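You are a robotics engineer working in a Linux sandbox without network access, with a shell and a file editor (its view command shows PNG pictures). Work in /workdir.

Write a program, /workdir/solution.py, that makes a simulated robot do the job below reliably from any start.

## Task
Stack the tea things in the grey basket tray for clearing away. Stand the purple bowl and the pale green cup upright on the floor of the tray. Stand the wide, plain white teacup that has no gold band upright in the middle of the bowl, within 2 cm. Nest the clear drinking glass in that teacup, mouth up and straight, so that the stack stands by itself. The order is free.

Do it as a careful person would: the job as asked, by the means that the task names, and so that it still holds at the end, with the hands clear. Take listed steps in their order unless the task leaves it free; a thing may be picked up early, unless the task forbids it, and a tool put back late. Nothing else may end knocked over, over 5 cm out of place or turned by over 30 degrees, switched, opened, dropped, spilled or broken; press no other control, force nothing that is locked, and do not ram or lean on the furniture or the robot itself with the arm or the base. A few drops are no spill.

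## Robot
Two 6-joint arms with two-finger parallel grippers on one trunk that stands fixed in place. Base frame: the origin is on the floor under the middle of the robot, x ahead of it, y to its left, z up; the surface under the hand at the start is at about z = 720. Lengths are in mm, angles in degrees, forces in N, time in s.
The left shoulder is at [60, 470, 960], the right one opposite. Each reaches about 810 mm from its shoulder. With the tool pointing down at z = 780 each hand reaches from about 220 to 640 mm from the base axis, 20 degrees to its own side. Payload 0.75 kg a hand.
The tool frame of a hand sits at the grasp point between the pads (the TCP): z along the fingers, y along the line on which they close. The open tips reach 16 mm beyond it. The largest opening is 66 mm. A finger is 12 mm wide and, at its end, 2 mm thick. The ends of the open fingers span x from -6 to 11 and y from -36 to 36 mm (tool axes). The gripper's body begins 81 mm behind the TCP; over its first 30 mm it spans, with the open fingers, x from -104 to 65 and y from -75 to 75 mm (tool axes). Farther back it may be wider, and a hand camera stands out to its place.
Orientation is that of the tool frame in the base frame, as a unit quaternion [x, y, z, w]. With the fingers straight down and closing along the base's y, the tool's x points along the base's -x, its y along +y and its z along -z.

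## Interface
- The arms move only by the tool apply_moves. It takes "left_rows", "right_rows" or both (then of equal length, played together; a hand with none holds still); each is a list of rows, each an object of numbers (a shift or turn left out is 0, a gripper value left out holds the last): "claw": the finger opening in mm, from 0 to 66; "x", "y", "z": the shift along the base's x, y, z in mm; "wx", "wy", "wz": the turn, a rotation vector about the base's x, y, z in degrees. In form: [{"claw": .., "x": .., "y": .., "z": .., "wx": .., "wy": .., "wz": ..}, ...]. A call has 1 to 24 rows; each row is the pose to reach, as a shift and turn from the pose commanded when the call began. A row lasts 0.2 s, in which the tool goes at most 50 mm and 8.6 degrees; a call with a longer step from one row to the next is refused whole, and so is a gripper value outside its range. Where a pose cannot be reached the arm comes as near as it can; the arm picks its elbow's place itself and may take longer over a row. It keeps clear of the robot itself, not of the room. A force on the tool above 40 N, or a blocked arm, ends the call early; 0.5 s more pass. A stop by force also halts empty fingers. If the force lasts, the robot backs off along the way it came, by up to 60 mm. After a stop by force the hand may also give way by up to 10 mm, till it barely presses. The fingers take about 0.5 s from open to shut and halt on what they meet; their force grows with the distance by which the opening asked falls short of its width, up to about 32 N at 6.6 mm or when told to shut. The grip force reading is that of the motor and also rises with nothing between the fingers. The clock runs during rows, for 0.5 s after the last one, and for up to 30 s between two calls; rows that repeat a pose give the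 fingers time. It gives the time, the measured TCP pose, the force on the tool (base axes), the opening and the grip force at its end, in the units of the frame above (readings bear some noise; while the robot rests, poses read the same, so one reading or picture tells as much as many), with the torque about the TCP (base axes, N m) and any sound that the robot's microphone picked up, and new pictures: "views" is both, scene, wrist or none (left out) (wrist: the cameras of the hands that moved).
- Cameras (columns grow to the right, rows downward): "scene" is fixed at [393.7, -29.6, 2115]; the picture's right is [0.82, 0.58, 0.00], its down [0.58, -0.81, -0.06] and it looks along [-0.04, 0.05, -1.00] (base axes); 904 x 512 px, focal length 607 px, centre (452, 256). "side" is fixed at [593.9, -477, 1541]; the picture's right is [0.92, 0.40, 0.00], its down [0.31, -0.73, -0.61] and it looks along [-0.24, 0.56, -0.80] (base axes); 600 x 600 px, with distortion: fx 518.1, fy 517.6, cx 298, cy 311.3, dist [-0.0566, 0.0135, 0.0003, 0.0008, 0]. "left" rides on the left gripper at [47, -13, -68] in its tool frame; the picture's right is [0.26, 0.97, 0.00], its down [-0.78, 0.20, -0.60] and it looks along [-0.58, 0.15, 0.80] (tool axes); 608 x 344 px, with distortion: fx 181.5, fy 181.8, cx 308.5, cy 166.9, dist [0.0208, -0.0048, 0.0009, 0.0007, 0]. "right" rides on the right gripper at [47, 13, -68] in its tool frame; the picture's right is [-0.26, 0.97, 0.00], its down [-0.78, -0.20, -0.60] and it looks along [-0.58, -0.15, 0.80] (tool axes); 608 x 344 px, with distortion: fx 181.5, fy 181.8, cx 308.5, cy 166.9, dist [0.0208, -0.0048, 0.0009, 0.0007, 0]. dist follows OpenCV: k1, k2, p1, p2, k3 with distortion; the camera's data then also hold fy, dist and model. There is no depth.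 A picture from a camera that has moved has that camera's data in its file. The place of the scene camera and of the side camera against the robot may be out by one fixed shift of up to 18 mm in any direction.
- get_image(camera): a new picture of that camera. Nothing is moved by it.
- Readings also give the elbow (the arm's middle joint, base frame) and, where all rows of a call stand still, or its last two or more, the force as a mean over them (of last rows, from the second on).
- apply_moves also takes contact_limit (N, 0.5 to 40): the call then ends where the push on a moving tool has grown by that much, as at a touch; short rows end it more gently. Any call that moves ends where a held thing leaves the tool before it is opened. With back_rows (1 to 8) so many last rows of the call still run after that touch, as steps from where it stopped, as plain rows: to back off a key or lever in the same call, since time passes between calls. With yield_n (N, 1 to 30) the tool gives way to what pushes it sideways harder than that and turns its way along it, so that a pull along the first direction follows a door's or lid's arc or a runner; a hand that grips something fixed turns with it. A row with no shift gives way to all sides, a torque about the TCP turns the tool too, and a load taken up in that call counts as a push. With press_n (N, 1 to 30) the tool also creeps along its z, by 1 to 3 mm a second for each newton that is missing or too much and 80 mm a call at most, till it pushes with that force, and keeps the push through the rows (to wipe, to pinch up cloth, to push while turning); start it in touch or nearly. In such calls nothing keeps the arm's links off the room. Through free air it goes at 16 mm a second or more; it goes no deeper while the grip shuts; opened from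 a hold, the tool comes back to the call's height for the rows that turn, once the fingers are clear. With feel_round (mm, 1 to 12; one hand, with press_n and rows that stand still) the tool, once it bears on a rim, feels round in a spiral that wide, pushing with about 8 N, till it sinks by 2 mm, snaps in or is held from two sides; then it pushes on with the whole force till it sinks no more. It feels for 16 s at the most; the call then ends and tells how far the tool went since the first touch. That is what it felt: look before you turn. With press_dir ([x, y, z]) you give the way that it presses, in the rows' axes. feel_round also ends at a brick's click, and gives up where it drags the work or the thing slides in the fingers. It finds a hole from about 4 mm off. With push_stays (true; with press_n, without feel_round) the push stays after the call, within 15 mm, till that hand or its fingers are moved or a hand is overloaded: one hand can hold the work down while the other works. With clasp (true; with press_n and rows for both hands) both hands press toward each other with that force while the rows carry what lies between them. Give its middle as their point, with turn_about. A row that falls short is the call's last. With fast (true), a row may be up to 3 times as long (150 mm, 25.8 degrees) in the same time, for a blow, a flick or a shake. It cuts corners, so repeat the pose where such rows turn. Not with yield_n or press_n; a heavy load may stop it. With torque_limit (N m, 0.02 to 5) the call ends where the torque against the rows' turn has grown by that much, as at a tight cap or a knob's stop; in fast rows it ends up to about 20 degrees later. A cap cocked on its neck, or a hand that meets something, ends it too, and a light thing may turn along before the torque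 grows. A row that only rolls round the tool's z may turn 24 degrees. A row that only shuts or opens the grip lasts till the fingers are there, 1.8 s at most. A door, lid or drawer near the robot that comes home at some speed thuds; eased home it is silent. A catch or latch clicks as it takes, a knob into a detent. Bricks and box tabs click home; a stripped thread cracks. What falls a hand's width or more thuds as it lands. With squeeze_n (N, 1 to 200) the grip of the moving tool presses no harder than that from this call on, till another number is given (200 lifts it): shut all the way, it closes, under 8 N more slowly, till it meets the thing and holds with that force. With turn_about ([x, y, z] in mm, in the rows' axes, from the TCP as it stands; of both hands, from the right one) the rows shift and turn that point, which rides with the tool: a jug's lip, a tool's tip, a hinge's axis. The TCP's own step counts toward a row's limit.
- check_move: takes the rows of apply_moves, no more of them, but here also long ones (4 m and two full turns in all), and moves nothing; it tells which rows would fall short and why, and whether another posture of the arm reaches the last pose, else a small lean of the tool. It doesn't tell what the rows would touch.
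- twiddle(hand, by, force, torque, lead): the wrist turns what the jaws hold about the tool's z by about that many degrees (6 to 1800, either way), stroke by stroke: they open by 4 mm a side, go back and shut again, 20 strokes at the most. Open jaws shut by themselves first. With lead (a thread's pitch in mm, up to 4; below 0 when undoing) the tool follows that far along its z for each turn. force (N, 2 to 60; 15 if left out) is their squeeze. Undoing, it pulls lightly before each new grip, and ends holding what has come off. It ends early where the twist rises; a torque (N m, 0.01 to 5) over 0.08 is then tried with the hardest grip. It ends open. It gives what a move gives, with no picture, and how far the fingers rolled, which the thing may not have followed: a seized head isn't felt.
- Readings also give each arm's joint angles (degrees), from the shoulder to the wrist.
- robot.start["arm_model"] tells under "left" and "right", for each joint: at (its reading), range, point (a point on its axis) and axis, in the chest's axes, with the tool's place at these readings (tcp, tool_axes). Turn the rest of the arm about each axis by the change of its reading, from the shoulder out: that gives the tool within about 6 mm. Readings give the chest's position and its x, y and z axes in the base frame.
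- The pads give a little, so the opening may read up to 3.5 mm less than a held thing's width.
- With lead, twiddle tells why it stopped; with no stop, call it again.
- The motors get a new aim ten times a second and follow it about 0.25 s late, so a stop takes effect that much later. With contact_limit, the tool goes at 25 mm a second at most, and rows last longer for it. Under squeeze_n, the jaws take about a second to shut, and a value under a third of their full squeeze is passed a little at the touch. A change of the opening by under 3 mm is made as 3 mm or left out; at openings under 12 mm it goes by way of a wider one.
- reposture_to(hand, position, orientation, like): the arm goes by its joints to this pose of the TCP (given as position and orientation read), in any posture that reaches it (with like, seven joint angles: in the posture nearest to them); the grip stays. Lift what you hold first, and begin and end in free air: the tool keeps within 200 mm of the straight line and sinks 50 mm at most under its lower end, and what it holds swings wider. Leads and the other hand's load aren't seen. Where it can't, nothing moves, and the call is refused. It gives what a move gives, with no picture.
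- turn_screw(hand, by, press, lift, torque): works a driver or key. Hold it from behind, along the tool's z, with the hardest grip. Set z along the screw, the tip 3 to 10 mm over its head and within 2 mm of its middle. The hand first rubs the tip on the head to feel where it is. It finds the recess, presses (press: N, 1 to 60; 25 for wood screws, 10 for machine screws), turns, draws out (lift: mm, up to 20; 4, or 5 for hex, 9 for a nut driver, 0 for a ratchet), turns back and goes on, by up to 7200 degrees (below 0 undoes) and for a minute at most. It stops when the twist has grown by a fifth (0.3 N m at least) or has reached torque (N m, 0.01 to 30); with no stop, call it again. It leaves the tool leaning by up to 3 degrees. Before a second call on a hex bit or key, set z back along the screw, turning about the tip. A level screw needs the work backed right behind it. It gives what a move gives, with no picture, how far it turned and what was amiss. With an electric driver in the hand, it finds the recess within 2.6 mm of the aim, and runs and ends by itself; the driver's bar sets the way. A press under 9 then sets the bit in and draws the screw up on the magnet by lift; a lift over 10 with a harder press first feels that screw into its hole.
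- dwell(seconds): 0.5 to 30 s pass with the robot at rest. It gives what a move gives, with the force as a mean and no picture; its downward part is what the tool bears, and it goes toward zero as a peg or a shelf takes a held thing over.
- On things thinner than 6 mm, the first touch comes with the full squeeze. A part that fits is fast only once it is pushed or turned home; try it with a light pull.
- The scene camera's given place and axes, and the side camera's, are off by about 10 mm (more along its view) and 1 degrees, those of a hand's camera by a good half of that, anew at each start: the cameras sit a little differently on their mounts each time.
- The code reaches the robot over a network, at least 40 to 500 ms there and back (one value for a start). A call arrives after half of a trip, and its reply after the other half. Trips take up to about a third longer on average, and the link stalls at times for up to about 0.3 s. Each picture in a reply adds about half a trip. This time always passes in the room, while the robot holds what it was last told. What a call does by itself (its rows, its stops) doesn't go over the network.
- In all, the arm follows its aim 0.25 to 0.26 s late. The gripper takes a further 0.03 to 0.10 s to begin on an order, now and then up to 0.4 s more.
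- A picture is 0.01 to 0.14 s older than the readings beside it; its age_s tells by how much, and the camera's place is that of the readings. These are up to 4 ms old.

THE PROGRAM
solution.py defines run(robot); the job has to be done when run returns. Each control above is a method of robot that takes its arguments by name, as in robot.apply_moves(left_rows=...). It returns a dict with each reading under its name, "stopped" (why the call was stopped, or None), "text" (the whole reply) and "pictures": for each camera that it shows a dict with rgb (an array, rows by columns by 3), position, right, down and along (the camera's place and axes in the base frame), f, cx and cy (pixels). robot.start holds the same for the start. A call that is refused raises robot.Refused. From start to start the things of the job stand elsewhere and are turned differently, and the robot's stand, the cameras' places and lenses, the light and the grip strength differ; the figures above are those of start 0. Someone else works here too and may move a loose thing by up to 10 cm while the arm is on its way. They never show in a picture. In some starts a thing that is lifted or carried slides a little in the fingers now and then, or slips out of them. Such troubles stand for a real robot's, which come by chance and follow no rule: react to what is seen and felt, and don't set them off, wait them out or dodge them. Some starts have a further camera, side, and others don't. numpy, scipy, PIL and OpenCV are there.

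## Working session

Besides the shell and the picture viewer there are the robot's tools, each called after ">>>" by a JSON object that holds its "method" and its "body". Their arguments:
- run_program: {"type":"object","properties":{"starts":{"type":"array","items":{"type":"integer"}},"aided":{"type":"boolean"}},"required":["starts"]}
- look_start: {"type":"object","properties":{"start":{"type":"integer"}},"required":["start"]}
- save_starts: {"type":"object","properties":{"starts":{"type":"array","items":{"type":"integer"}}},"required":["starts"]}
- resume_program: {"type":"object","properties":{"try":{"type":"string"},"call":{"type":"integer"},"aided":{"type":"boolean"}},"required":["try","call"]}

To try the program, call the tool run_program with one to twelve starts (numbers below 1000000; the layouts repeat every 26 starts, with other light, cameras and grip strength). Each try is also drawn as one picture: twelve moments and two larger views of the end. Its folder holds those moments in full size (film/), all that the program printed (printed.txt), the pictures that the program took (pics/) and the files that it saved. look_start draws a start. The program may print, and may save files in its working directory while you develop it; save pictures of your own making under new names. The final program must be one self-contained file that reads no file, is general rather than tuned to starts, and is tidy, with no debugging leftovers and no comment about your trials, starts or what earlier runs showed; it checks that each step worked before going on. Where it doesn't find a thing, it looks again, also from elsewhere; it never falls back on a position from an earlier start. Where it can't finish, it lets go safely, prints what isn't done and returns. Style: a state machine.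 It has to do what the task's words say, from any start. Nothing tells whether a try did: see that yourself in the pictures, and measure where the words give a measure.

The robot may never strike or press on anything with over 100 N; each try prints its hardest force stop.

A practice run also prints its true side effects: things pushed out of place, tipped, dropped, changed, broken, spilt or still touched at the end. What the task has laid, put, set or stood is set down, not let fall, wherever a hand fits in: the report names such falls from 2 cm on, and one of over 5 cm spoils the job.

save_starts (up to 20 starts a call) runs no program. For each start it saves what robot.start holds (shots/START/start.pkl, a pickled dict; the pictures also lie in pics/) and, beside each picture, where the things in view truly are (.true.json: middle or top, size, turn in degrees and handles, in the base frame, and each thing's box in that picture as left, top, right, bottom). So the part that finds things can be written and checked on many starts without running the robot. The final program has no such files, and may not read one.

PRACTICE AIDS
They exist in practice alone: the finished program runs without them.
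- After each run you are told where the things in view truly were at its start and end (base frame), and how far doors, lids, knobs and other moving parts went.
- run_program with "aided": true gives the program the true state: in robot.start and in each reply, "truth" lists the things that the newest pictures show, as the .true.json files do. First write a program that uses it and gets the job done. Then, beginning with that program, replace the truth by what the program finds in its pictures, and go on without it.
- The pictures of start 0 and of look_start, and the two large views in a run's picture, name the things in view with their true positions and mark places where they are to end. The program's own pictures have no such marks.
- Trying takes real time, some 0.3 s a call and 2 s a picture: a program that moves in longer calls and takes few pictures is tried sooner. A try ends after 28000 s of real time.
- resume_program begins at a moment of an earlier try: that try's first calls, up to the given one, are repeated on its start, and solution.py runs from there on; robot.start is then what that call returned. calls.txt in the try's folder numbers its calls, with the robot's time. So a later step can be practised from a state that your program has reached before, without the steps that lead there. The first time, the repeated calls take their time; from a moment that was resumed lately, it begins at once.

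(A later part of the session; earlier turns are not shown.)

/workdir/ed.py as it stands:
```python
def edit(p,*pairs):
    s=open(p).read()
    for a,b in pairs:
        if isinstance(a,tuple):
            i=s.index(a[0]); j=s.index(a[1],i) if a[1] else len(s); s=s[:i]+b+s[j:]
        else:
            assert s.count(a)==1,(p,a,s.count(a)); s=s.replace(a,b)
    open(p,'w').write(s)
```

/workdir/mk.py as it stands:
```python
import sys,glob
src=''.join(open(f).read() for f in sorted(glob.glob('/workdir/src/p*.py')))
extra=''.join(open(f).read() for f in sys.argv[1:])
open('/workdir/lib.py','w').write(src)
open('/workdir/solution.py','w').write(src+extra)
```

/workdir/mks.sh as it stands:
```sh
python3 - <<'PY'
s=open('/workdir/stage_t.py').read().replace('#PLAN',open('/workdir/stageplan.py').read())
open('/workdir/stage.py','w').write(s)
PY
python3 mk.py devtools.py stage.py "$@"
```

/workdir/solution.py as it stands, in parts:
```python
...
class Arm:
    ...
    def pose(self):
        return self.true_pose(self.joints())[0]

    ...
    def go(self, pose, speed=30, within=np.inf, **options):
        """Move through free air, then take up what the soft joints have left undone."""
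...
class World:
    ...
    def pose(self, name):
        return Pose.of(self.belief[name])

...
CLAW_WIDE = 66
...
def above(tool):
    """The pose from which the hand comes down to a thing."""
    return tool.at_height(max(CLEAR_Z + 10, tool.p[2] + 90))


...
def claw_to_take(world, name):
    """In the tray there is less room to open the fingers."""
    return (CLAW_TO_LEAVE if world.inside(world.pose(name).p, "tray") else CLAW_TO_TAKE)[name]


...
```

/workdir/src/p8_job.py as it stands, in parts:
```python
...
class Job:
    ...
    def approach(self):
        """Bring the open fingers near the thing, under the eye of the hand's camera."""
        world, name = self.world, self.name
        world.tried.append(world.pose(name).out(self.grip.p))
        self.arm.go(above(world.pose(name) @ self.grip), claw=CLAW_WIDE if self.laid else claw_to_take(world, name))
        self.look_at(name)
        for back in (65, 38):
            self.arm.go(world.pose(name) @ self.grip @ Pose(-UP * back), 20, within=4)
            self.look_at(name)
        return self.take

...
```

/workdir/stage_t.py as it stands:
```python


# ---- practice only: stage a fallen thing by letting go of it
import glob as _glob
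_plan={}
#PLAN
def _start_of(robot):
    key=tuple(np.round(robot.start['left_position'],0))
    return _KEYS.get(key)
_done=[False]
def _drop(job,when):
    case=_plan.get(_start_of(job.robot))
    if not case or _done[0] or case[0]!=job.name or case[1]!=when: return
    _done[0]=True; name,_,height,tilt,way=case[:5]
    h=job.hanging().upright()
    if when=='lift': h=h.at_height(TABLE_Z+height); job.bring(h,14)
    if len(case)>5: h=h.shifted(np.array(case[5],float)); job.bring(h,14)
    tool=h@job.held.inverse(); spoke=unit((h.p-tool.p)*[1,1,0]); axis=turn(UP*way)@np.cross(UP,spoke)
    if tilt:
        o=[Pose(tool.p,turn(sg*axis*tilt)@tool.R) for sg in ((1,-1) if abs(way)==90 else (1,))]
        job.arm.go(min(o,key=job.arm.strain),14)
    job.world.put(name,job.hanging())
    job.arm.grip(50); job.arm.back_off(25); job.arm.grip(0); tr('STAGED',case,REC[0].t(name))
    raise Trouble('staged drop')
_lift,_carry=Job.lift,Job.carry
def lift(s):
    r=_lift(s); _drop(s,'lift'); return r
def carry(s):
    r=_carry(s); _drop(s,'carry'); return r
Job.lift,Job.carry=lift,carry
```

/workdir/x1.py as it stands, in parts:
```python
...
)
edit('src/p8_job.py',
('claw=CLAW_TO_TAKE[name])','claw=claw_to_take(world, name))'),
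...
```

```bash
cd /workdir && ls -d runs/*_start31 runs/*_start30 runs/*_start33 runs/*_start34; grep -rl "let fall" runs/*/*.txt | head; sed -n '/STAGED/,$p' runs/031_start33/trace.txt | grep -E "STAGED|TROUBLE|grip |locate|STOP|held|== (turn|set_down|rel|plan)|^[0-9 ]+ w " | cut -c1-170 | head -16; tail -3 runs/031_start31/calls.txt; cat runs/031_start31/printed.txt
```

```text
runs/014_start30
runs/014_start31
runs/014_start33
runs/014_start34
runs/018_start30
runs/018_start31
runs/019_start30
runs/019_start31
runs/019_start33
runs/019_start34
runs/021_start30
runs/021_start31
runs/021_start33
runs/021_start34
runs/031_start31
runs/031_start33
138 STAGED ('glass', 'carry', 0, 0, 0) TRUE [396. -25. 729.] tilt 12 yaw 32.0
148  locate glass 4 False [398.  -30.6 860.1  -1.5  -0.4 120.2] TRUE [396. -25. 729.] tilt 12 yaw 32.0
151  locate glass 1 False [398.  -30.6 860.1  -1.5  -0.4 120.2] TRUE [396. -25. 729.] tilt 12 yaw 32.0
154  locate glass 1 False [398.  -30.6 860.1  -1.5  -0.4 120.2] TRUE [396. -25. 729.] tilt 12 yaw 32.0
157  locate glass 1 True [403.1 -20.5 737.9  -6.9  -9.1  -0. ] TRUE [396. -25. 729.] tilt 12 yaw 32.0
157 == plan glass cpu 29
157  grip right [-31.8  -6.   85.7]  pitch 0
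167  w 3.8 TRUE [399. -22. 729.] tilt 13 yaw 36.0
169  held glass [ 0.  -5.7  4.9 -4.6 -0.7  0.7] [405.1 -31.8 762.1 -12.2  -3.7   0.3] TRUE [399. -23. 752.] tilt 13 yaw 36.0
171  held glass [ 0.3 -0.5 -0.6  0.1  0.1 -0.4] [404.6 -30.2 834.    0.2  -0.3   0.3] TRUE [401. -33. 833.] tilt 0 yaw 37.0
173  held glass [-0.2  0.4  0.1  0.1 -0.   0.1] [397.4 -28.8 830.4   0.2  -0.2   0.1] TRUE [394. -32. 830.] tilt 0 yaw 36.0
175  held glass [-0.1  0.6 -0.4 -0.   0.3  0.4] [405.6 -29.7 805.6  -0.    0.4   0.4] TRUE [403. -33. 805.] tilt 1 yaw 36.0
177  held glass [ 2.   0.  -1.  -0.1 -0.8  0.1] [405.9 -28.2 772.2  -0.1  -0.8   0. ] TRUE [401. -32. 772.] tilt 1 yaw 36.0
179  held glass [-1.5 -1.4  1.6 -0.2  0.4 -0.8] [404.  -30.7 752.   -0.2   0.6  -0.6] TRUE [402. -33. 751.] tilt 1 yaw 36.0
179 == set_down glass cpu 33
180  w 3.8 TRUE [401. -30. 738.] tilt 0 yaw 36.0
179 410.5 s apply_moves
180 410.9 s get_image
181 411.7 s get_image
carry: staged drop
```

```bash
cd /workdir && for r in 019 021; do grep -h STAGED runs/${r}_start26/trace.txt; grep -h " grip " runs/${r}_start26/trace.txt | sed -n 3,4p; done; grep " grip " runs/031_start26/trace.txt | sed -n 3p; cat > stageplan.py <<'EOF'
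_plan={26:('teacup','lift',90,42,0),27:('teacup','lift',70,42,0),29:('teacup','lift',110,30,0),30:('cup','lift',50,42,0)}
EOF
sh mks.sh
```

```text
122 STAGED ('teacup', 'lift', 70, 30, 0) TRUE [511.1 215.4 675. ] tilt 58 yaw -114.0
112  grip left [17.8 35.6 45. ] pitch -0
139  grip left [-41.   -1.7  53.7] pitch 44
 88  grip left [ 22.  -33.2  45. ]  pitch 0grep: runs/021_start26/trace.txt: No such file or directory
grep: runs/021_start26/trace.txt: No such file or directory
```

>>> {"method": "run_program", "body": {"starts": [26,27,29,30], "aided": true}}

```text
start 26: the program crashed; ended at 91 s after 37 calls; force stops 0; side effects: purple tub is still touched; picture: runs/032_start26/film.png
truly, at the start (base frame, mm): purple plastic bowl middle [323.0, 320.0, 760.0], turned -24.0 degrees; grey basket tray top [441.0, -38.0, 723.0], turned -91.0 degrees; gold-banded cup middle [435.0, -304.0, 755.0], turned -90.0 degrees; teacup middle [520.0, 178.0, 751.0], turned -90.0 degrees; purple tub top [323.0, 320.0, 724.0], turned -24.0 degrees; drinking glass middle [320.0, -290.0, 774.0], turned -90.0 degrees; teacup top [520.0, 190.0, 727.0], turned -90.0 degrees; grey basket tray middle [441.0, -38.0, 754.0], turned -91.0 degrees; paper napkin middle [627.0, 353.0, 725.0], its own corners [[582.0, 407.0, 724.0], [599.0, 290.0, 725.0], [672.0, 300.0, 725.0], [656.0, 417.0, 725.0]], 100% lying open; paper napkin middle [630.0, 357.0, 724.0], its own corners [[587.0, 411.0, 724.0], [599.0, 294.0, 724.0], [673.0, 302.0, 724.0], [661.0, 419.0, 724.0]], 100% lying open; paper napkin middle [636.0, 349.0, 724.0], its own corners [[600.0, 408.0, 724.0], [599.0, 290.0, 724.0], [673.0, 290.0, 724.0], [673.0, 408.0, 724.0]], 100% lying open; small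 paper scrap middle [654.0, -73.0, 721.0], its own corners [[649.0, -62.0, 721.0], [649.0, -84.0, 721.0], [659.0, -84.0, 721.0], [659.0, -62.0, 720.0]], 100% lying open
truly, at the end (base frame, mm): purple plastic bowl middle [325.0, 319.0, 784.0], turned -26.0 degrees; grey basket tray top [441.0, -38.0, 723.0], turned -91.0 degrees; gold-banded cup middle [435.0, -304.0, 755.0], turned -90.0 degrees; teacup middle [520.0, 178.0, 751.0], turned -90.0 degrees; purple tub top [324.0, 319.0, 747.0], turned -26.0 degrees; drinking glass middle [320.0, -290.0, 774.0], turned -90.0 degrees; teacup top [520.0, 190.0, 727.0], turned -90.0 degrees; grey basket tray middle [441.0, -38.0, 754.0], turned -91.0 degrees; paper napkin middle [627.0, 353.0, 725.0], its own corners [[582.0, 407.0, 724.0], [599.0, 290.0, 725.0], [672.0, 300.0, 725.0], [656.0, 417.0, 725.0]], 100% lying open; paper napkin middle [630.0, 357.0, 724.0], its own corners [[587.0, 411.0, 724.0], [599.0, 294.0, 724.0], [673.0, 302.0, 724.0], [661.0, 419.0, 724.0]], 100% lying open; paper napkin middle [636.0, 349.0, 724.0], its own corners [[600.0, 408.0, 724.0], [599.0, 290.0, 724.0], [673.0, 290.0, 724.0], [673.0, 408.0, 724.0]], 100% lying open; pink tea box lid middle [520.0, -455.0, 765.0], turned 25.0 degrees; left zip lip middle [231.0, -645.0, 723.0], turned -86.0 degrees; pink tea box middle [520.0, -455.0, 743.0], turned 25.0 degrees; clear zip bag middle [298.0, -700.0, 727.0]; middle zip lip middle [235.0, -705.0, 723.0], turned -86.0 degrees
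truly, parts that move: bag clip catch turns from 0 (shut) to 35 (open) degrees: -0 at the start, -0 to -0 on the way, -0 at the end; bag clip arm turns from 0 (shut) to 70 (open) degrees: 0 at the start, 0 to 0 on the way, 0 at the end
Traceback (most recent call last):
  File "solution.py", line 1728, in run
    try: JOB[0].run()
         ~~~~~~~~~~^^
  File "solution.py", line 1325, in run
    state = state()
  File "solution.py", line 1758, in lift
    r=_lift(s); _drop(s,'lift'); return r
                ~~~~~^^^^^^^^^^
  File "solution.py", line 1743, in _drop
    case=_plan.get(_start_of(job.robot))
                   ~~~~~~~~~^^^^^^^^^^^
  File "solution.py", line 1740, in _start_of
    return _KEYS.get(key)
           ^^^^^
NameError: name '_KEYS' is not defined

start 27: the program crashed; ended at 87 s after 37 calls; force stops 0; side effects: purple tub is still touched; picture: runs/032_start27/film.png
truly, at the start (base frame, mm): purple plastic bowl middle [329.0, 299.0, 760.0], turned 62.0 degrees; grey basket tray top [440.0, 0.0, 723.0], turned -90.0 degrees; gold-banded cup middle [435.0, -254.0, 755.0], turned -90.0 degrees; teacup middle [520.0, 228.0, 751.0], turned -90.0 degrees; purple tub top [329.0, 299.0, 724.0], turned 62.0 degrees; drinking glass middle [320.0, -240.0, 774.0], turned -90.0 degrees; teacup top [520.0, 240.0, 727.0], turned -90.0 degrees; grey basket tray middle [440.0, 0.0, 754.0], turned -90.0 degrees; pink tea box lid middle [520.0, -405.0, 765.0], turned 25.0 degrees; small paper scrap middle [654.0, -23.0, 721.0], its own corners [[649.0, -12.0, 721.0], [649.0, -34.0, 721.0], [659.0, -34.0, 721.0], [659.0, -12.0, 720.0]], 100% lying open; pink tea box middle [520.0, -405.0, 743.0], turned 25.0 degrees; black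 napkin holder middle [675.0, -335.0, 757.0], turned -140.0 degrees; gold-banded cup middle [750.0, -214.0, 755.0], turned -90.0 degrees; pink sugar box lid middle [565.0, -500.0, 765.0], turned 28.0 degrees
truly, at the end (base frame, mm): purple plastic bowl middle [329.0, 297.0, 784.0], turned 62.0 degrees; grey basket tray top [440.0, 0.0, 723.0], turned -90.0 degrees; gold-banded cup middle [435.0, -254.0, 755.0], turned -90.0 degrees; teacup middle [520.0, 228.0, 751.0], turned -90.0 degrees; purple tub top [329.0, 297.0, 748.0], turned 62.0 degrees; drinking glass middle [320.0, -240.0, 774.0], turned -90.0 degrees; teacup top [520.0, 240.0, 727.0], turned -90.0 degrees; grey basket tray middle [440.0, 0.0, 754.0], turned -90.0 degrees; left zip lip middle [231.0, -595.0, 723.0], turned -86.0 degrees; pink tea box lid middle [520.0, -405.0, 765.0], turned 25.0 degrees; clear zip bag middle [298.0, -650.0, 727.0]; paper napkin middle [627.0, 403.0, 725.0], its own corners [[582.0, 457.0, 724.0], [599.0, 340.0, 725.0], [672.0, 350.0, 725.0], [656.0, 467.0, 725.0]], 100% lying open; paper napkin middle [630.0, 407.0, 724.0], its own corners [[587.0, 461.0, 724.0], [599.0, 344.0, 724.0], [673.0, 352.0, 724.0], [661.0, 469.0, 724.0]], 100% lying open; middle zip lip middle [235.0, -655.0, 723.0], turned -86.0 degrees; paper napkin middle [636.0, 399.0, 724.0], its own corners [[600.0, 458.0, 724.0], [599.0, 340.0, 724.0], [673.0, 340.0, 724.0], [674.0, 458.0, 724.0]], 100% lying open; pink tea box middle [520.0, -405.0, 743.0], turned 25.0 degrees
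truly, parts that move: bag clip catch turns from 0 (shut) to 35 (open) degrees: -0 at the start, -0 to -0 on the way, -0 at the end; bag clip arm turns from 0 (shut) to 70 (open) degrees: 0 at the start, 0 to 0 on the way, 0 at the end
Traceback (most recent call last):
  File "solution.py", line 1728, in run
    try: JOB[0].run()
         ~~~~~~~~~~^^
  File "solution.py", line 1325, in run
    state = state()
  File "solution.py", line 1758, in lift
    r=_lift(s); _drop(s,'lift'); return r
                ~~~~~^^^^^^^^^^
  File "solution.py", line 1743, in _drop
    case=_plan.get(_start_of(job.robot))
                   ~~~~~~~~~^^^^^^^^^^^
  File "solution.py", line 1740, in _start_of
    return _KEYS.get(key)
           ^^^^^
NameError: name '_KEYS' is not defined

start 29: the program crashed; ended at 91 s after 37 calls; force stops 0; side effects: purple tub is still touched; picture: runs/032_start29/film.png
truly, at the start (base frame, mm): purple plastic bowl middle [340.0, 277.0, 760.0], turned -121.0 degrees; grey basket tray top [376.0, -15.0, 723.0], turned -94.0 degrees; gold-banded cup middle [435.0, -254.0, 755.0], turned -90.0 degrees; teacup middle [520.0, 228.0, 751.0], turned -90.0 degrees; purple tub top [340.0, 277.0, 724.0], turned -121.0 degrees; drinking glass middle [320.0, -240.0, 774.0], turned -90.0 degrees; teacup top [520.0, 240.0, 727.0], turned -90.0 degrees; grey basket tray middle [376.0, -15.0, 754.0], turned -94.0 degrees; small paper scrap middle [654.0, -23.0, 721.0], its own corners [[649.0, -12.0, 721.0], [649.0, -34.0, 721.0], [659.0, -34.0, 721.0], [659.0, -12.0, 720.0]], 100% lying open; pink tea box lid middle [520.0, -405.0, 765.0], turned 25.0 degrees
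truly, at the end (base frame, mm): purple plastic bowl middle [337.0, 282.0, 785.0], turned -126.0 degrees; grey basket tray top [376.0, -15.0, 723.0], turned -94.0 degrees; gold-banded cup middle [435.0, -254.0, 755.0], turned -90.0 degrees; teacup middle [520.0, 228.0, 751.0], turned -90.0 degrees; purple tub top [337.0, 282.0, 749.0], turned -126.0 degrees; drinking glass middle [320.0, -240.0, 774.0], turned -90.0 degrees; teacup top [520.0, 240.0, 727.0], turned -90.0 degrees; paper napkin middle [627.0, 404.0, 725.0], its own corners [[582.0, 457.0, 724.0], [599.0, 340.0, 725.0], [672.0, 350.0, 725.0], [656.0, 467.0, 725.0]], 100% lying open; paper napkin middle [630.0, 407.0, 724.0], its own corners [[587.0, 462.0, 724.0], [599.0, 344.0, 724.0], [673.0, 352.0, 724.0], [660.0, 469.0, 724.0]], 100% lying open; paper napkin middle [636.0, 399.0, 724.0], its own corners [[599.0, 458.0, 724.0], [599.0, 340.0, 724.0], [673.0, 340.0, 724.0], [673.0, 458.0, 724.0]], 100% lying open; grey basket tray middle [376.0, -15.0, 754.0], turned -94.0 degrees; left zip lip middle [231.0, -595.0, 723.0], turned -86.0 degrees; clear zip bag middle [298.0, -650.0, 727.0]; pink tea box lid middle [520.0, -405.0, 765.0], turned 25.0 degrees; middle zip lip middle [235.0, -655.0, 723.0], turned -86.0 degrees; pink tea box middle [520.0, -405.0, 743.0], turned 25.0 degrees
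truly, parts that move: bag clip catch turns from 0 (shut) to 35 (open) degrees: -0 at the start, -0 to -0 on the way, -0 at the end; bag clip arm turns from 0 (shut) to 70 (open) degrees: 0 at the start, 0 to 0 on the way, 0 at the end
Traceback (most recent call last):
  File "solution.py", line 1728, in run
    try: JOB[0].run()
         ~~~~~~~~~~^^
  File "solution.py", line 1325, in run
    state = state()
  File "solution.py", line 1758, in lift
    r=_lift(s); _drop(s,'lift'); return r
                ~~~~~^^^^^^^^^^
  File "solution.py", line 1743, in _drop
    case=_plan.get(_start_of(job.robot))
                   ~~~~~~~~~^^^^^^^^^^^
  File "solution.py", line 1740, in _start_of
    return _KEYS.get(key)
           ^^^^^
NameError: name '_KEYS' is not defined

start 30: the program crashed; ended at 93 s after 37 calls; force stops 0; side effects: purple tub is still touched; picture: runs/032_start30/film.png
truly, at the start (base frame, mm): purple plastic bowl middle [314.0, 345.0, 760.0], turned -143.0 degrees; grey basket tray top [413.0, -83.0, 723.0], turned 82.0 degrees; gold-banded cup middle [435.0, -304.0, 755.0], turned -90.0 degrees; teacup middle [520.0, 178.0, 751.0], turned -90.0 degrees; purple tub top [314.0, 345.0, 724.0], turned -143.0 degrees; drinking glass middle [320.0, -290.0, 774.0], turned -90.0 degrees; teacup top [520.0, 190.0, 727.0], turned -90.0 degrees; grey basket tray middle [413.0, -83.0, 754.0], turned 82.0 degrees; paper napkin middle [627.0, 353.0, 725.0], its own corners [[582.0, 407.0, 724.0], [599.0, 290.0, 725.0], [672.0, 300.0, 725.0], [656.0, 417.0, 725.0]], 100% lying open; paper napkin middle [630.0, 357.0, 724.0], its own corners [[587.0, 411.0, 724.0], [599.0, 294.0, 724.0], [673.0, 302.0, 724.0], [661.0,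 419.0, 724.0]], 100% lying open; paper napkin middle [636.0, 349.0, 724.0], its own corners [[600.0, 408.0, 724.0], [599.0, 290.0, 724.0], [673.0, 290.0, 724.0], [673.0, 408.0, 724.0]], 100% lying open; small paper scrap middle [654.0, -73.0, 721.0], its own corners [[649.0, -62.0, 721.0], [649.0, -84.0, 721.0], [659.0, -84.0, 721.0], [659.0, -62.0, 720.0]], 100% lying open
truly, at the end (base frame, mm): purple plastic bowl middle [319.0, 341.0, 787.0], turned -139.0 degrees; grey basket tray top [413.0, -83.0, 723.0], turned 82.0 degrees; gold-banded cup middle [435.0, -304.0, 755.0], turned -90.0 degrees; teacup middle [520.0, 178.0, 751.0], turned -90.0 degrees; purple tub top [318.0, 341.0, 750.0], turned -139.0 degrees; drinking glass middle [320.0, -290.0, 774.0], turned -90.0 degrees; teacup top [520.0, 190.0, 727.0], turned -90.0 degrees; paper napkin middle [627.0, 353.0, 725.0], its own corners [[582.0, 407.0, 724.0], [599.0, 290.0, 725.0], [672.0, 300.0, 725.0], [656.0, 417.0, 725.0]], 100% lying open; paper napkin middle [630.0, 357.0, 724.0], its own corners [[587.0, 411.0, 724.0], [599.0, 294.0, 724.0], [673.0, 302.0, 724.0], [661.0, 419.0, 724.0]], 100% lying open; paper napkin middle [636.0, 349.0, 724.0], its own corners [[600.0, 408.0, 724.0], [599.0, 290.0, 724.0], [673.0, 290.0, 724.0], [673.0, 408.0, 724.0]], 100% lying open; pink tea box lid middle [520.0, -455.0, 765.0], turned 25.0 degrees; left zip lip middle [231.0, -645.0, 723.0], turned -86.0 degrees; pink tea box middle [520.0, -455.0, 743.0], turned 25.0 degrees; clear zip bag middle [298.0, -700.0, 727.0]; middle zip lip middle [235.0, -705.0, 723.0], turned -86.0 degrees; pink sugar box lid middle [565.0, -550.0, 765.0], turned 28.0 degrees
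truly, parts that move: bag clip catch turns from 0 (shut) to 35 (open) degrees: -0 at the start, -0 to -0 on the way, -0 at the end; bag clip arm turns from 0 (shut) to 70 (open) degrees: 0 at the start, 0 to 0 on the way, 0 at the end
Traceback (most recent call last):
  File "solution.py", line 1728, in run
    try: JOB[0].run()
         ~~~~~~~~~~^^
  File "solution.py", line 1325, in run
    state = state()
  File "solution.py", line 1758, in lift
    r=_lift(s); _drop(s,'lift'); return r
                ~~~~~^^^^^^^^^^
  File "solution.py", line 1743, in _drop
    case=_plan.get(_start_of(job.robot))
                   ~~~~~~~~~^^^^^^^^^^^
  File "solution.py", line 1740, in _start_of
    return _KEYS.get(key)
           ^^^^^
NameError: name '_KEYS' is not defined
```

```bash
cd /workdir && (grep "^_KEYS" runs/031_start26/solution.py; cat stageplan.py) > /tmp/sp.py && mv /tmp/sp.py stageplan.py && sh mks.sh && grep -c "^_KEYS" solution.py && python3 -m pyflakes solution.py 2>/dev/null | head
```

```text
1
```

>>> {"method": "run_program", "body": {"starts": [26,27,29,30], "aided": true}}

```text
start 26: the program ran to its end; ended at 511 s after 253 calls; force stops 0; side effects: none; picture: runs/033_start26/film.png
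truly, at the start (base frame, mm): purple plastic bowl middle [323.0, 320.0, 760.0], turned -24.0 degrees; grey basket tray top [441.0, -38.0, 723.0], turned -91.0 degrees; gold-banded cup middle [435.0, -304.0, 755.0], turned -90.0 degrees; teacup middle [520.0, 178.0, 751.0], turned -90.0 degrees; purple tub top [323.0, 320.0, 724.0], turned -24.0 degrees; drinking glass middle [320.0, -290.0, 774.0], turned -90.0 degrees; teacup top [520.0, 190.0, 727.0], turned -90.0 degrees; grey basket tray middle [441.0, -38.0, 754.0], turned -91.0 degrees; paper napkin middle [627.0, 353.0, 725.0], its own corners [[582.0, 407.0, 724.0], [599.0, 290.0, 725.0], [672.0, 300.0, 725.0], [656.0, 417.0, 725.0]], 100% lying open; paper napkin middle [630.0, 357.0, 724.0], its own corners [[587.0, 411.0, 724.0], [599.0, 294.0, 724.0], [673.0, 302.0, 724.0], [661.0, 419.0, 724.0]], 100% lying open; paper napkin middle [636.0, 349.0, 724.0], its own corners [[600.0, 408.0, 724.0], [599.0, 290.0, 724.0], [673.0, 290.0, 724.0], [673.0, 408.0, 724.0]], 100% lying open; small paper scrap middle [654.0, -73.0, 721.0], its own corners [[649.0, -62.0, 721.0], [649.0, -84.0, 721.0], [659.0, -84.0, 721.0], [659.0, -62.0, 720.0]], 100% lying open
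truly, at the end (base frame, mm): purple plastic bowl middle [387.0, -14.0, 763.0], turned -138.0 degrees; grey basket tray top [443.0, -42.0, 723.0], turned -92.0 degrees; gold-banded cup middle [519.0, -100.0, 758.0], turned 13.0 degrees; teacup middle [388.0, -26.0, 758.0], turned -115.0 degrees; purple tub top [387.0, -14.0, 727.0], turned -138.0 degrees; drinking glass middle [394.0, -15.0, 793.0], turned 49.0 degrees; teacup top [393.0, -15.0, 734.0], turned -115.0 degrees; pink tea box lid middle [520.0, -455.0, 765.0], turned 25.0 degrees; left zip lip middle [231.0, -645.0, 723.0], turned -86.0 degrees; pink tea box middle [520.0, -455.0, 743.0], turned 25.0 degrees; clear zip bag middle [298.0, -700.0, 727.0]; middle zip lip middle [235.0, -705.0, 723.0], turned -86.0 degrees; pink sugar box lid middle [565.0, -550.0, 765.0], turned 28.0 degrees; pink sugar box middle [565.0, -550.0, 743.0], turned 28.0 degrees; bag clip arm middle [482.0, -664.0, 725.0], turned to 0.0 degrees (shut 0.0, open 70.0); yellow bag clip middle [483.0, -669.0, 725.0], turned 62.0 degrees
truly, parts that move: bag clip catch turns from 0 (shut) to 35 (open) degrees: -0 at the start, -0 to -0 on the way, -0 at the end; bag clip arm turns from 0 (shut) to 70 (open) degrees: 0 at the start, 0 to 0 on the way, 0 at the end
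approach: the purple bowl is not where it was
lift: staged drop

start 27: the program ran to its end; ended at 435 s after 222 calls; force stops 0; side effects: none; picture: runs/033_start27/film.png
truly, at the start (base frame, mm): purple plastic bowl middle [329.0, 299.0, 760.0], turned 62.0 degrees; grey basket tray top [440.0, 0.0, 723.0], turned -90.0 degrees; gold-banded cup middle [435.0, -254.0, 755.0], turned -90.0 degrees; teacup middle [520.0, 228.0, 751.0], turned -90.0 degrees; purple tub top [329.0, 299.0, 724.0], turned 62.0 degrees; drinking glass middle [320.0, -240.0, 774.0], turned -90.0 degrees; teacup top [520.0, 240.0, 727.0], turned -90.0 degrees; grey basket tray middle [440.0, 0.0, 754.0], turned -90.0 degrees; pink tea box lid middle [520.0, -405.0, 765.0], turned 25.0 degrees; small paper scrap middle [654.0, -23.0, 721.0], its own corners [[649.0, -12.0, 721.0], [649.0, -34.0, 721.0], [659.0, -34.0, 721.0], [659.0, -12.0, 720.0]], 100% lying open; pink tea box middle [520.0, -405.0, 743.0], turned 25.0 degrees; black napkin holder middle [675.0, -335.0, 757.0], turned -140.0 degrees; gold-banded cup middle [750.0, -214.0, 755.0], turned -90.0 degrees; pink sugar box lid middle [565.0, -500.0, 765.0], turned 28.0 degrees
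truly, at the end (base frame, mm): purple plastic bowl middle [376.0, -11.0, 763.0], turned -23.0 degrees; grey basket tray top [440.0, -7.0, 723.0], turned -90.0 degrees; gold-banded cup middle [525.0, -60.0, 758.0], turned 17.0 degrees; teacup middle [374.0, -23.0, 758.0], turned -118.0 degrees; purple tub top [376.0, -11.0, 727.0], turned -23.0 degrees; drinking glass middle [380.0, -12.0, 793.0], turned -1.0 degrees; teacup top [379.0, -12.0, 734.0], turned -118.0 degrees; left zip lip middle [231.0, -595.0, 723.0], turned -86.0 degrees; pink tea box lid middle [520.0, -405.0, 765.0], turned 25.0 degrees; clear zip bag middle [298.0, -650.0, 727.0]; middle zip lip middle [235.0, -655.0, 723.0], turned -86.0 degrees; pink tea box middle [520.0, -405.0, 743.0], turned 25.0 degrees; pink sugar box lid middle [565.0, -500.0, 765.0], turned 28.0 degrees; bag clip catch middle [505.0, -572.0, 725.0], turned to -0.0 degrees (shut 0.0, open 35.0); bag clip arm middle [482.0, -614.0, 725.0], turned to 0.0 degrees (shut 0.0, open 70.0); right zip lip middle [239.0, -714.0, 723.0], turned -86.0 degrees
truly, parts that move: bag clip catch turns from 0 (shut) to 35 (open) degrees: -0 at the start, -0 to -0 on the way, -0 at the end; bag clip arm turns from 0 (shut) to 70 (open) degrees: 0 at the start, 0 to 0 on the way, 0 at the end
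approach: the purple bowl is not where it was
lift: staged drop

start 29: the program ran to its end; ended at 450 s after 212 calls; force stops 0; side effects: none; picture: runs/033_start29/film.png
truly, at the start (base frame, mm): purple plastic bowl middle [340.0, 277.0, 760.0], turned -121.0 degrees; grey basket tray top [376.0, -15.0, 723.0], turned -94.0 degrees; gold-banded cup middle [435.0, -254.0, 755.0], turned -90.0 degrees; teacup middle [520.0, 228.0, 751.0], turned -90.0 degrees; purple tub top [340.0, 277.0, 724.0], turned -121.0 degrees; drinking glass middle [320.0, -240.0, 774.0], turned -90.0 degrees; teacup top [520.0, 240.0, 727.0], turned -90.0 degrees; grey basket tray middle [376.0, -15.0, 754.0], turned -94.0 degrees; small paper scrap middle [654.0, -23.0, 721.0], its own corners [[649.0, -12.0, 721.0], [649.0, -34.0, 721.0], [659.0, -34.0, 721.0], [659.0, -12.0, 720.0]], 100% lying open; pink tea box lid middle [520.0, -405.0, 765.0], turned 25.0 degrees
truly, at the end (base frame, mm): purple plastic bowl middle [308.0, -1.0, 763.0], turned -121.0 degrees; grey basket tray top [376.0, -15.0, 723.0], turned -94.0 degrees; gold-banded cup middle [456.0, -74.0, 758.0], turned 18.0 degrees; teacup middle [313.0, -11.0, 758.0], turned -6.0 degrees; purple tub top [308.0, -1.0, 727.0], turned -121.0 degrees; drinking glass middle [301.0, -9.0, 793.0], turned -44.0 degrees; teacup top [301.0, -10.0, 734.0], turned -6.0 degrees; left zip lip middle [231.0, -595.0, 723.0], turned -86.0 degrees; clear zip bag middle [298.0, -650.0, 727.0]; pink tea box lid middle [520.0, -405.0, 765.0], turned 25.0 degrees; middle zip lip middle [235.0, -655.0, 723.0], turned -86.0 degrees; pink tea box middle [520.0, -405.0, 743.0], turned 25.0 degrees; pink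 sugar box lid middle [565.0, -500.0, 765.0], turned 28.0 degrees; right zip lip middle [239.0, -714.0, 723.0], turned -86.0 degrees; bag clip catch middle [505.0, -572.0, 725.0], turned to -0.0 degrees (shut 0.0, open 35.0); bag clip arm middle [482.0, -613.0, 725.0], turned to 0.0 degrees (shut 0.0, open 70.0)
truly, parts that move: bag clip catch turns from 0 (shut) to 35 (open) degrees: -0 at the start, -0 to -0 on the way, -0 at the end; bag clip arm turns from 0 (shut) to 70 (open) degrees: 0 at the start, 0 to 0 on the way, 0 at the end
lift: staged drop

start 30: the program ran to its end; ended at 554 s after 270 calls; force stops 0; side effects: none; picture: runs/033_start30/film.png
truly, at the start (base frame, mm): purple plastic bowl middle [314.0, 345.0, 760.0], turned -143.0 degrees; grey basket tray top [413.0, -83.0, 723.0], turned 82.0 degrees; gold-banded cup middle [435.0, -304.0, 755.0], turned -90.0 degrees; teacup middle [520.0, 178.0, 751.0], turned -90.0 degrees; purple tub top [314.0, 345.0, 724.0], turned -143.0 degrees; drinking glass middle [320.0, -290.0, 774.0], turned -90.0 degrees; teacup top [520.0, 190.0, 727.0], turned -90.0 degrees; grey basket tray middle [413.0, -83.0, 754.0], turned 82.0 degrees; paper napkin middle [627.0, 353.0, 725.0], its own corners [[582.0, 407.0, 724.0], [599.0, 290.0, 725.0], [672.0, 300.0, 725.0], [656.0, 417.0, 725.0]], 100% lying open; paper napkin middle [630.0, 357.0, 724.0], its own corners [[587.0, 411.0, 724.0], [599.0, 294.0, 724.0], [673.0, 302.0, 724.0], [661.0, 419.0, 724.0]], 100% lying open; paper napkin middle [636.0, 349.0, 724.0], its own corners [[600.0, 408.0, 724.0], [599.0, 290.0, 724.0], [673.0, 290.0, 724.0], [673.0, 408.0, 724.0]], 100% lying open; small paper scrap middle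 [654.0, -73.0, 721.0], its own corners [[649.0, -62.0, 721.0], [649.0, -84.0, 721.0], [659.0, -84.0, 721.0], [659.0, -62.0, 720.0]], 100% lying open
truly, at the end (base frame, mm): purple plastic bowl middle [348.0, -60.0, 763.0], turned -67.0 degrees; grey basket tray top [421.0, -87.0, 723.0], turned 88.0 degrees; gold-banded cup middle [491.0, -150.0, 758.0], turned -48.0 degrees; teacup middle [345.0, -70.0, 758.0], turned -152.0 degrees; purple tub top [348.0, -60.0, 727.0], turned -67.0 degrees; drinking glass middle [357.0, -65.0, 793.0], turned -43.0 degrees; teacup top [355.0, -64.0, 734.0], turned -152.0 degrees; pink tea box lid middle [520.0, -455.0, 765.0], turned 25.0 degrees; left zip lip middle [231.0, -645.0, 723.0], turned -86.0 degrees; pink tea box middle [520.0, -455.0, 743.0], turned 25.0 degrees; clear zip bag middle [298.0, -700.0, 727.0]; middle zip lip middle [235.0, -705.0, 723.0], turned -86.0 degrees; pink sugar box lid middle [565.0, -550.0, 765.0], turned 28.0 degrees; pink sugar box middle [565.0, -550.0, 743.0], turned 28.0 degrees
truly, parts that move: bag clip catch turns from 0 (shut) to 35 (open) degrees: -0 at the start, -0 to -0 on the way, -0 at the end; bag clip arm turns from 0 (shut) to 70 (open) degrees: 0 at the start, 0 to 0 on the way, 0 at the end
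lift: staged drop
retrace: row 1 steps farther than a row can; nothing moved
take: the fingers have missed the pale green cup
```

```bash
cd /workdir && for s in 26 27 29 30; do grep -h STAGED runs/033_start$s/trace.txt; done; sed -n '/STAGED/,$p' runs/033_start30/trace.txt | grep -vE "guess|fit#" | cut -c1-170 | head -24; python3 - <<'EOF'
import pickle,numpy as np
np.set_printoptions(precision=1,suppress=True,linewidth=200)
log=pickle.load(open('/workdir/runs/033_start30/log.pkl','rb'))
for i,(n,kw,r) in enumerate(log):
    if isinstance(r,str):
        print(i,n,r); print(np.array([[row[k] for k in 'x y z wx wy wz'.split()] for row in list(kw.values())[0]])[:6])
        for j in range(i-3,i): print(j,log[j][0],log[j][2].get('right_joint angles'),log[j][2].get('right_position'),log[j][2].get('stopped'))
EOF
```

```text
118 STAGED ('teacup', 'lift', 90, 42, 0) TRUE [506.7 142.3 675. ] tilt 58 yaw -65.0
120 STAGED ('teacup', 'lift', 70, 42, 0) TRUE [449.7 192.7 675. ] tilt 58 yaw -70.0
104 STAGED ('teacup', 'lift', 110, 30, 0) TRUE [453.7 191.7 675. ] tilt 58 yaw -70.0
 78 STAGED ('cup', 'lift', 50, 42, 0) TRUE [ 487.5 -257.6  718. ] tilt 3 yaw -96.0
 78 STAGED ('cup', 'lift', 50, 42, 0) TRUE [ 487.5 -257.6  718. ] tilt 3 yaw -96.0
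 78 == recover cup cpu 10
 80   move right [ 433.2 -298.6  881.8] v 8 err [-6.   2.3 -5.3  0.8  0.3  1.4] F [ 4.2  2.9 -4.8] w 0.0 elb 135 j6 176 
 80 == retrace cup cpu 10
 82 !! TROUBLE retrace row 1 steps farther than a row can; nothing moved
 82 == recover cup cpu 11
 84   move right [ 432.6 -316.3  921.1] v 8 err [ 0.7  0.2  0.8 -0.2 -0.4  0.1] F [11.6  6.1 -5.5] w 51.9 elb 135 j6 61 
 84 == retrace cup cpu 11
 86   move right [ 475.6 -280.2  922.2] v 30 err [-1.8  1.7 -0.6  0.4  0.3  0.3] F [-17.2  -6.3  -3.1] w 51.9 elb 74 j6 40 
 89   move right [ 444.3 -347.5  936.4] v 30 err [-1.3  0.5  0.9  0.3  0.   0.5] F [15.6  3.8  0.8] w 51.9 elb 101 j6 -55 
 90 == choose cup cpu 11
 91   move right [ 270. -450. 1040.] v 30 err [-1.7  0.5 -0.1 -0.1  0.  -0.2] F [11.2  0.5  3.8] w 51.9 elb 121 j6 8 
 93  locate cup 4 True [ 488.8 -261.3  720.9    0.4   -0.3  -96. ] TRUE [ 487.5 -257.6  718. ] tilt 3 yaw -96.0
 93 == plan cup cpu 11
 93  grip right [-2.4 31.4 51.5]  pitch 0
 93 == approach cup cpu 12
 94   move right [ 520.  -262.6  895. ] v 30 err [ 3.1 -0.5 -1.4 -0.2  0.   0.1] F [-18.4  -7.9  -1.2] w 27.8 elb 71 j6 -59 
 95  at cup [ 488.2 -260.7  722.6    1.8    0.6  -96. ] TRUE [ 487.5 -257.6  718. ] tilt 3 yaw -96.0
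 96   move right [ 521.9 -265.3  838.7] v 20 err [-0.9 -0.   1.3 -0.  -0.1  0.2] F [2.4 1.6 4.9] w 27.8 elb 76 j6 -61 
 97  at cup [ 488.7 -258.   721.8    4.1    0.7  -96. ] TRUE [ 487.5 -257.6  718. ] tilt 3 yaw -96.0
 98   move right [ 521.8 -265.3  810.6] v 20 err [-1.3 -0.2  0.3 -0.   0.4 -0.4] F [2.8 3.3 5.6] w 27.8 elb 78 j6 -62 
 99  at cup [ 489.  -258.2  721.5    4.     0.5  -96. ] TRUE [ 487.5 -257.6  718. ] tilt 3 yaw -96.0
 99 == take cup cpu 13
100   move right [ 520.9 -262.6  772.5] v 8 err [ 0.3  0.5 -0.4  0.2  0.   0.1] F [ 2.  -0.2  5. ] w 27.8 elb 78 j6 -63 
82 apply_moves row 1 steps farther than a row can; nothing moved
[[ 69.  -57.4  21.7 -21.5  -1.6 -10.3]
 [ 69.9 -58.9  21.8 -22.2  -1.1 -10.5]
 [ 70.9 -60.6  21.8 -23.   -0.6 -10.6]
 [ 71.8 -62.4  21.8 -23.8   0.1 -10.8]
 [ 72.8 -64.4  21.6 -24.9   1.1 -10.9]
 [ 73.5 -66.6  21.3 -26.1   2.4 -11. ]]
79 apply_moves [22.0, 8.3, 0.0, 131.8, -39.9, 0.4, 125.8] [451.8, -312.6, 864.8] None
80 apply_moves [21.2, 3.8, 0.0, 135.2, -91.3, -6.9, 176.4] [429.9, -300.7, 879.3] None
81 apply_moves [21.1, 5.7, 0.0, 130.7, -93.0, -1.6, 176.4] [462.7, -308.8, 890.5] None
```

```bash
cd /workdir && python3 mk.py && awk 'length>115{print FILENAME": "FNR": "length}' solution.py; python3 -m pyflakes solution.py 2>&1 | head; python3 - <<'EOF'
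import ast,re,collections
s=open('/workdir/solution.py').read(); t=ast.parse(s)
names=collections.Counter(re.findall(r'[A-Za-z_]\w*',s))
for n in ast.walk(t):
    if isinstance(n,(ast.FunctionDef,ast.ClassDef)) and names[n.name]<2 and not n.name.startswith('__'): print('unused',n.name)
    if isinstance(n,ast.Assign):
        for g in n.targets:
            for x in ast.walk(g):
                k=getattr(x,'id',None) or getattr(x,'attr',None)
                if k and names[k]<2: print('once',k)
    if isinstance(n,ast.FunctionDef):
        src=ast.get_source_segment(s,n); c=collections.Counter(re.findall(r'[A-Za-z_]\w*',src))
        for a in n.args.args:
            if c[a.arg]<2 and a.arg not in('self','cls'): print('arg',n.name,a.arg)
        for x in ast.walk(n):
            if isinstance(x,ast.Name) and isinstance(x.ctx,ast.Store) and c[x.id]<2 and x.id!='_': print('local',n.name,x.id)
print(len(s.split('\n')),'lines'); print([w for w in ('open(','truth','pickle','trial','debug','TODO','start 0') if w in s])
EOF
md5sum solution.py
```

```text
solution.py: 1522: 116
python3.13: No module named pyflakes
1657 lines
[]
8c3a1cc6e6be0804c20fba7e4200eb34  solution.py
```

```bash
cd /workdir && cat > /tmp/e.py <<'EOF'
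import sys; sys.path.insert(0,'/workdir')
from ed import edit
edit('src/p8_job.py',
('''        self.arm.go(above(world.pose(name) @ self.grip), claw=CLAW_WIDE if self.laid else claw_to_take(world, name))
''','''        claw = CLAW_WIDE if self.laid else claw_to_take(world, name)
        self.arm.go(above(world.pose(name) @ self.grip), claw=claw)
'''))
EOF
python3 /tmp/e.py && python3 mk.py && awk 'length>115{print FILENAME": "FNR": "length}' solution.py; python3 -c "import solution" && cp solution.py old/solution_034.py && cp -r src old/src_034 && md5sum solution.py
```

```text
2cc88d6862c43412220652c0b570085b  solution.py
```

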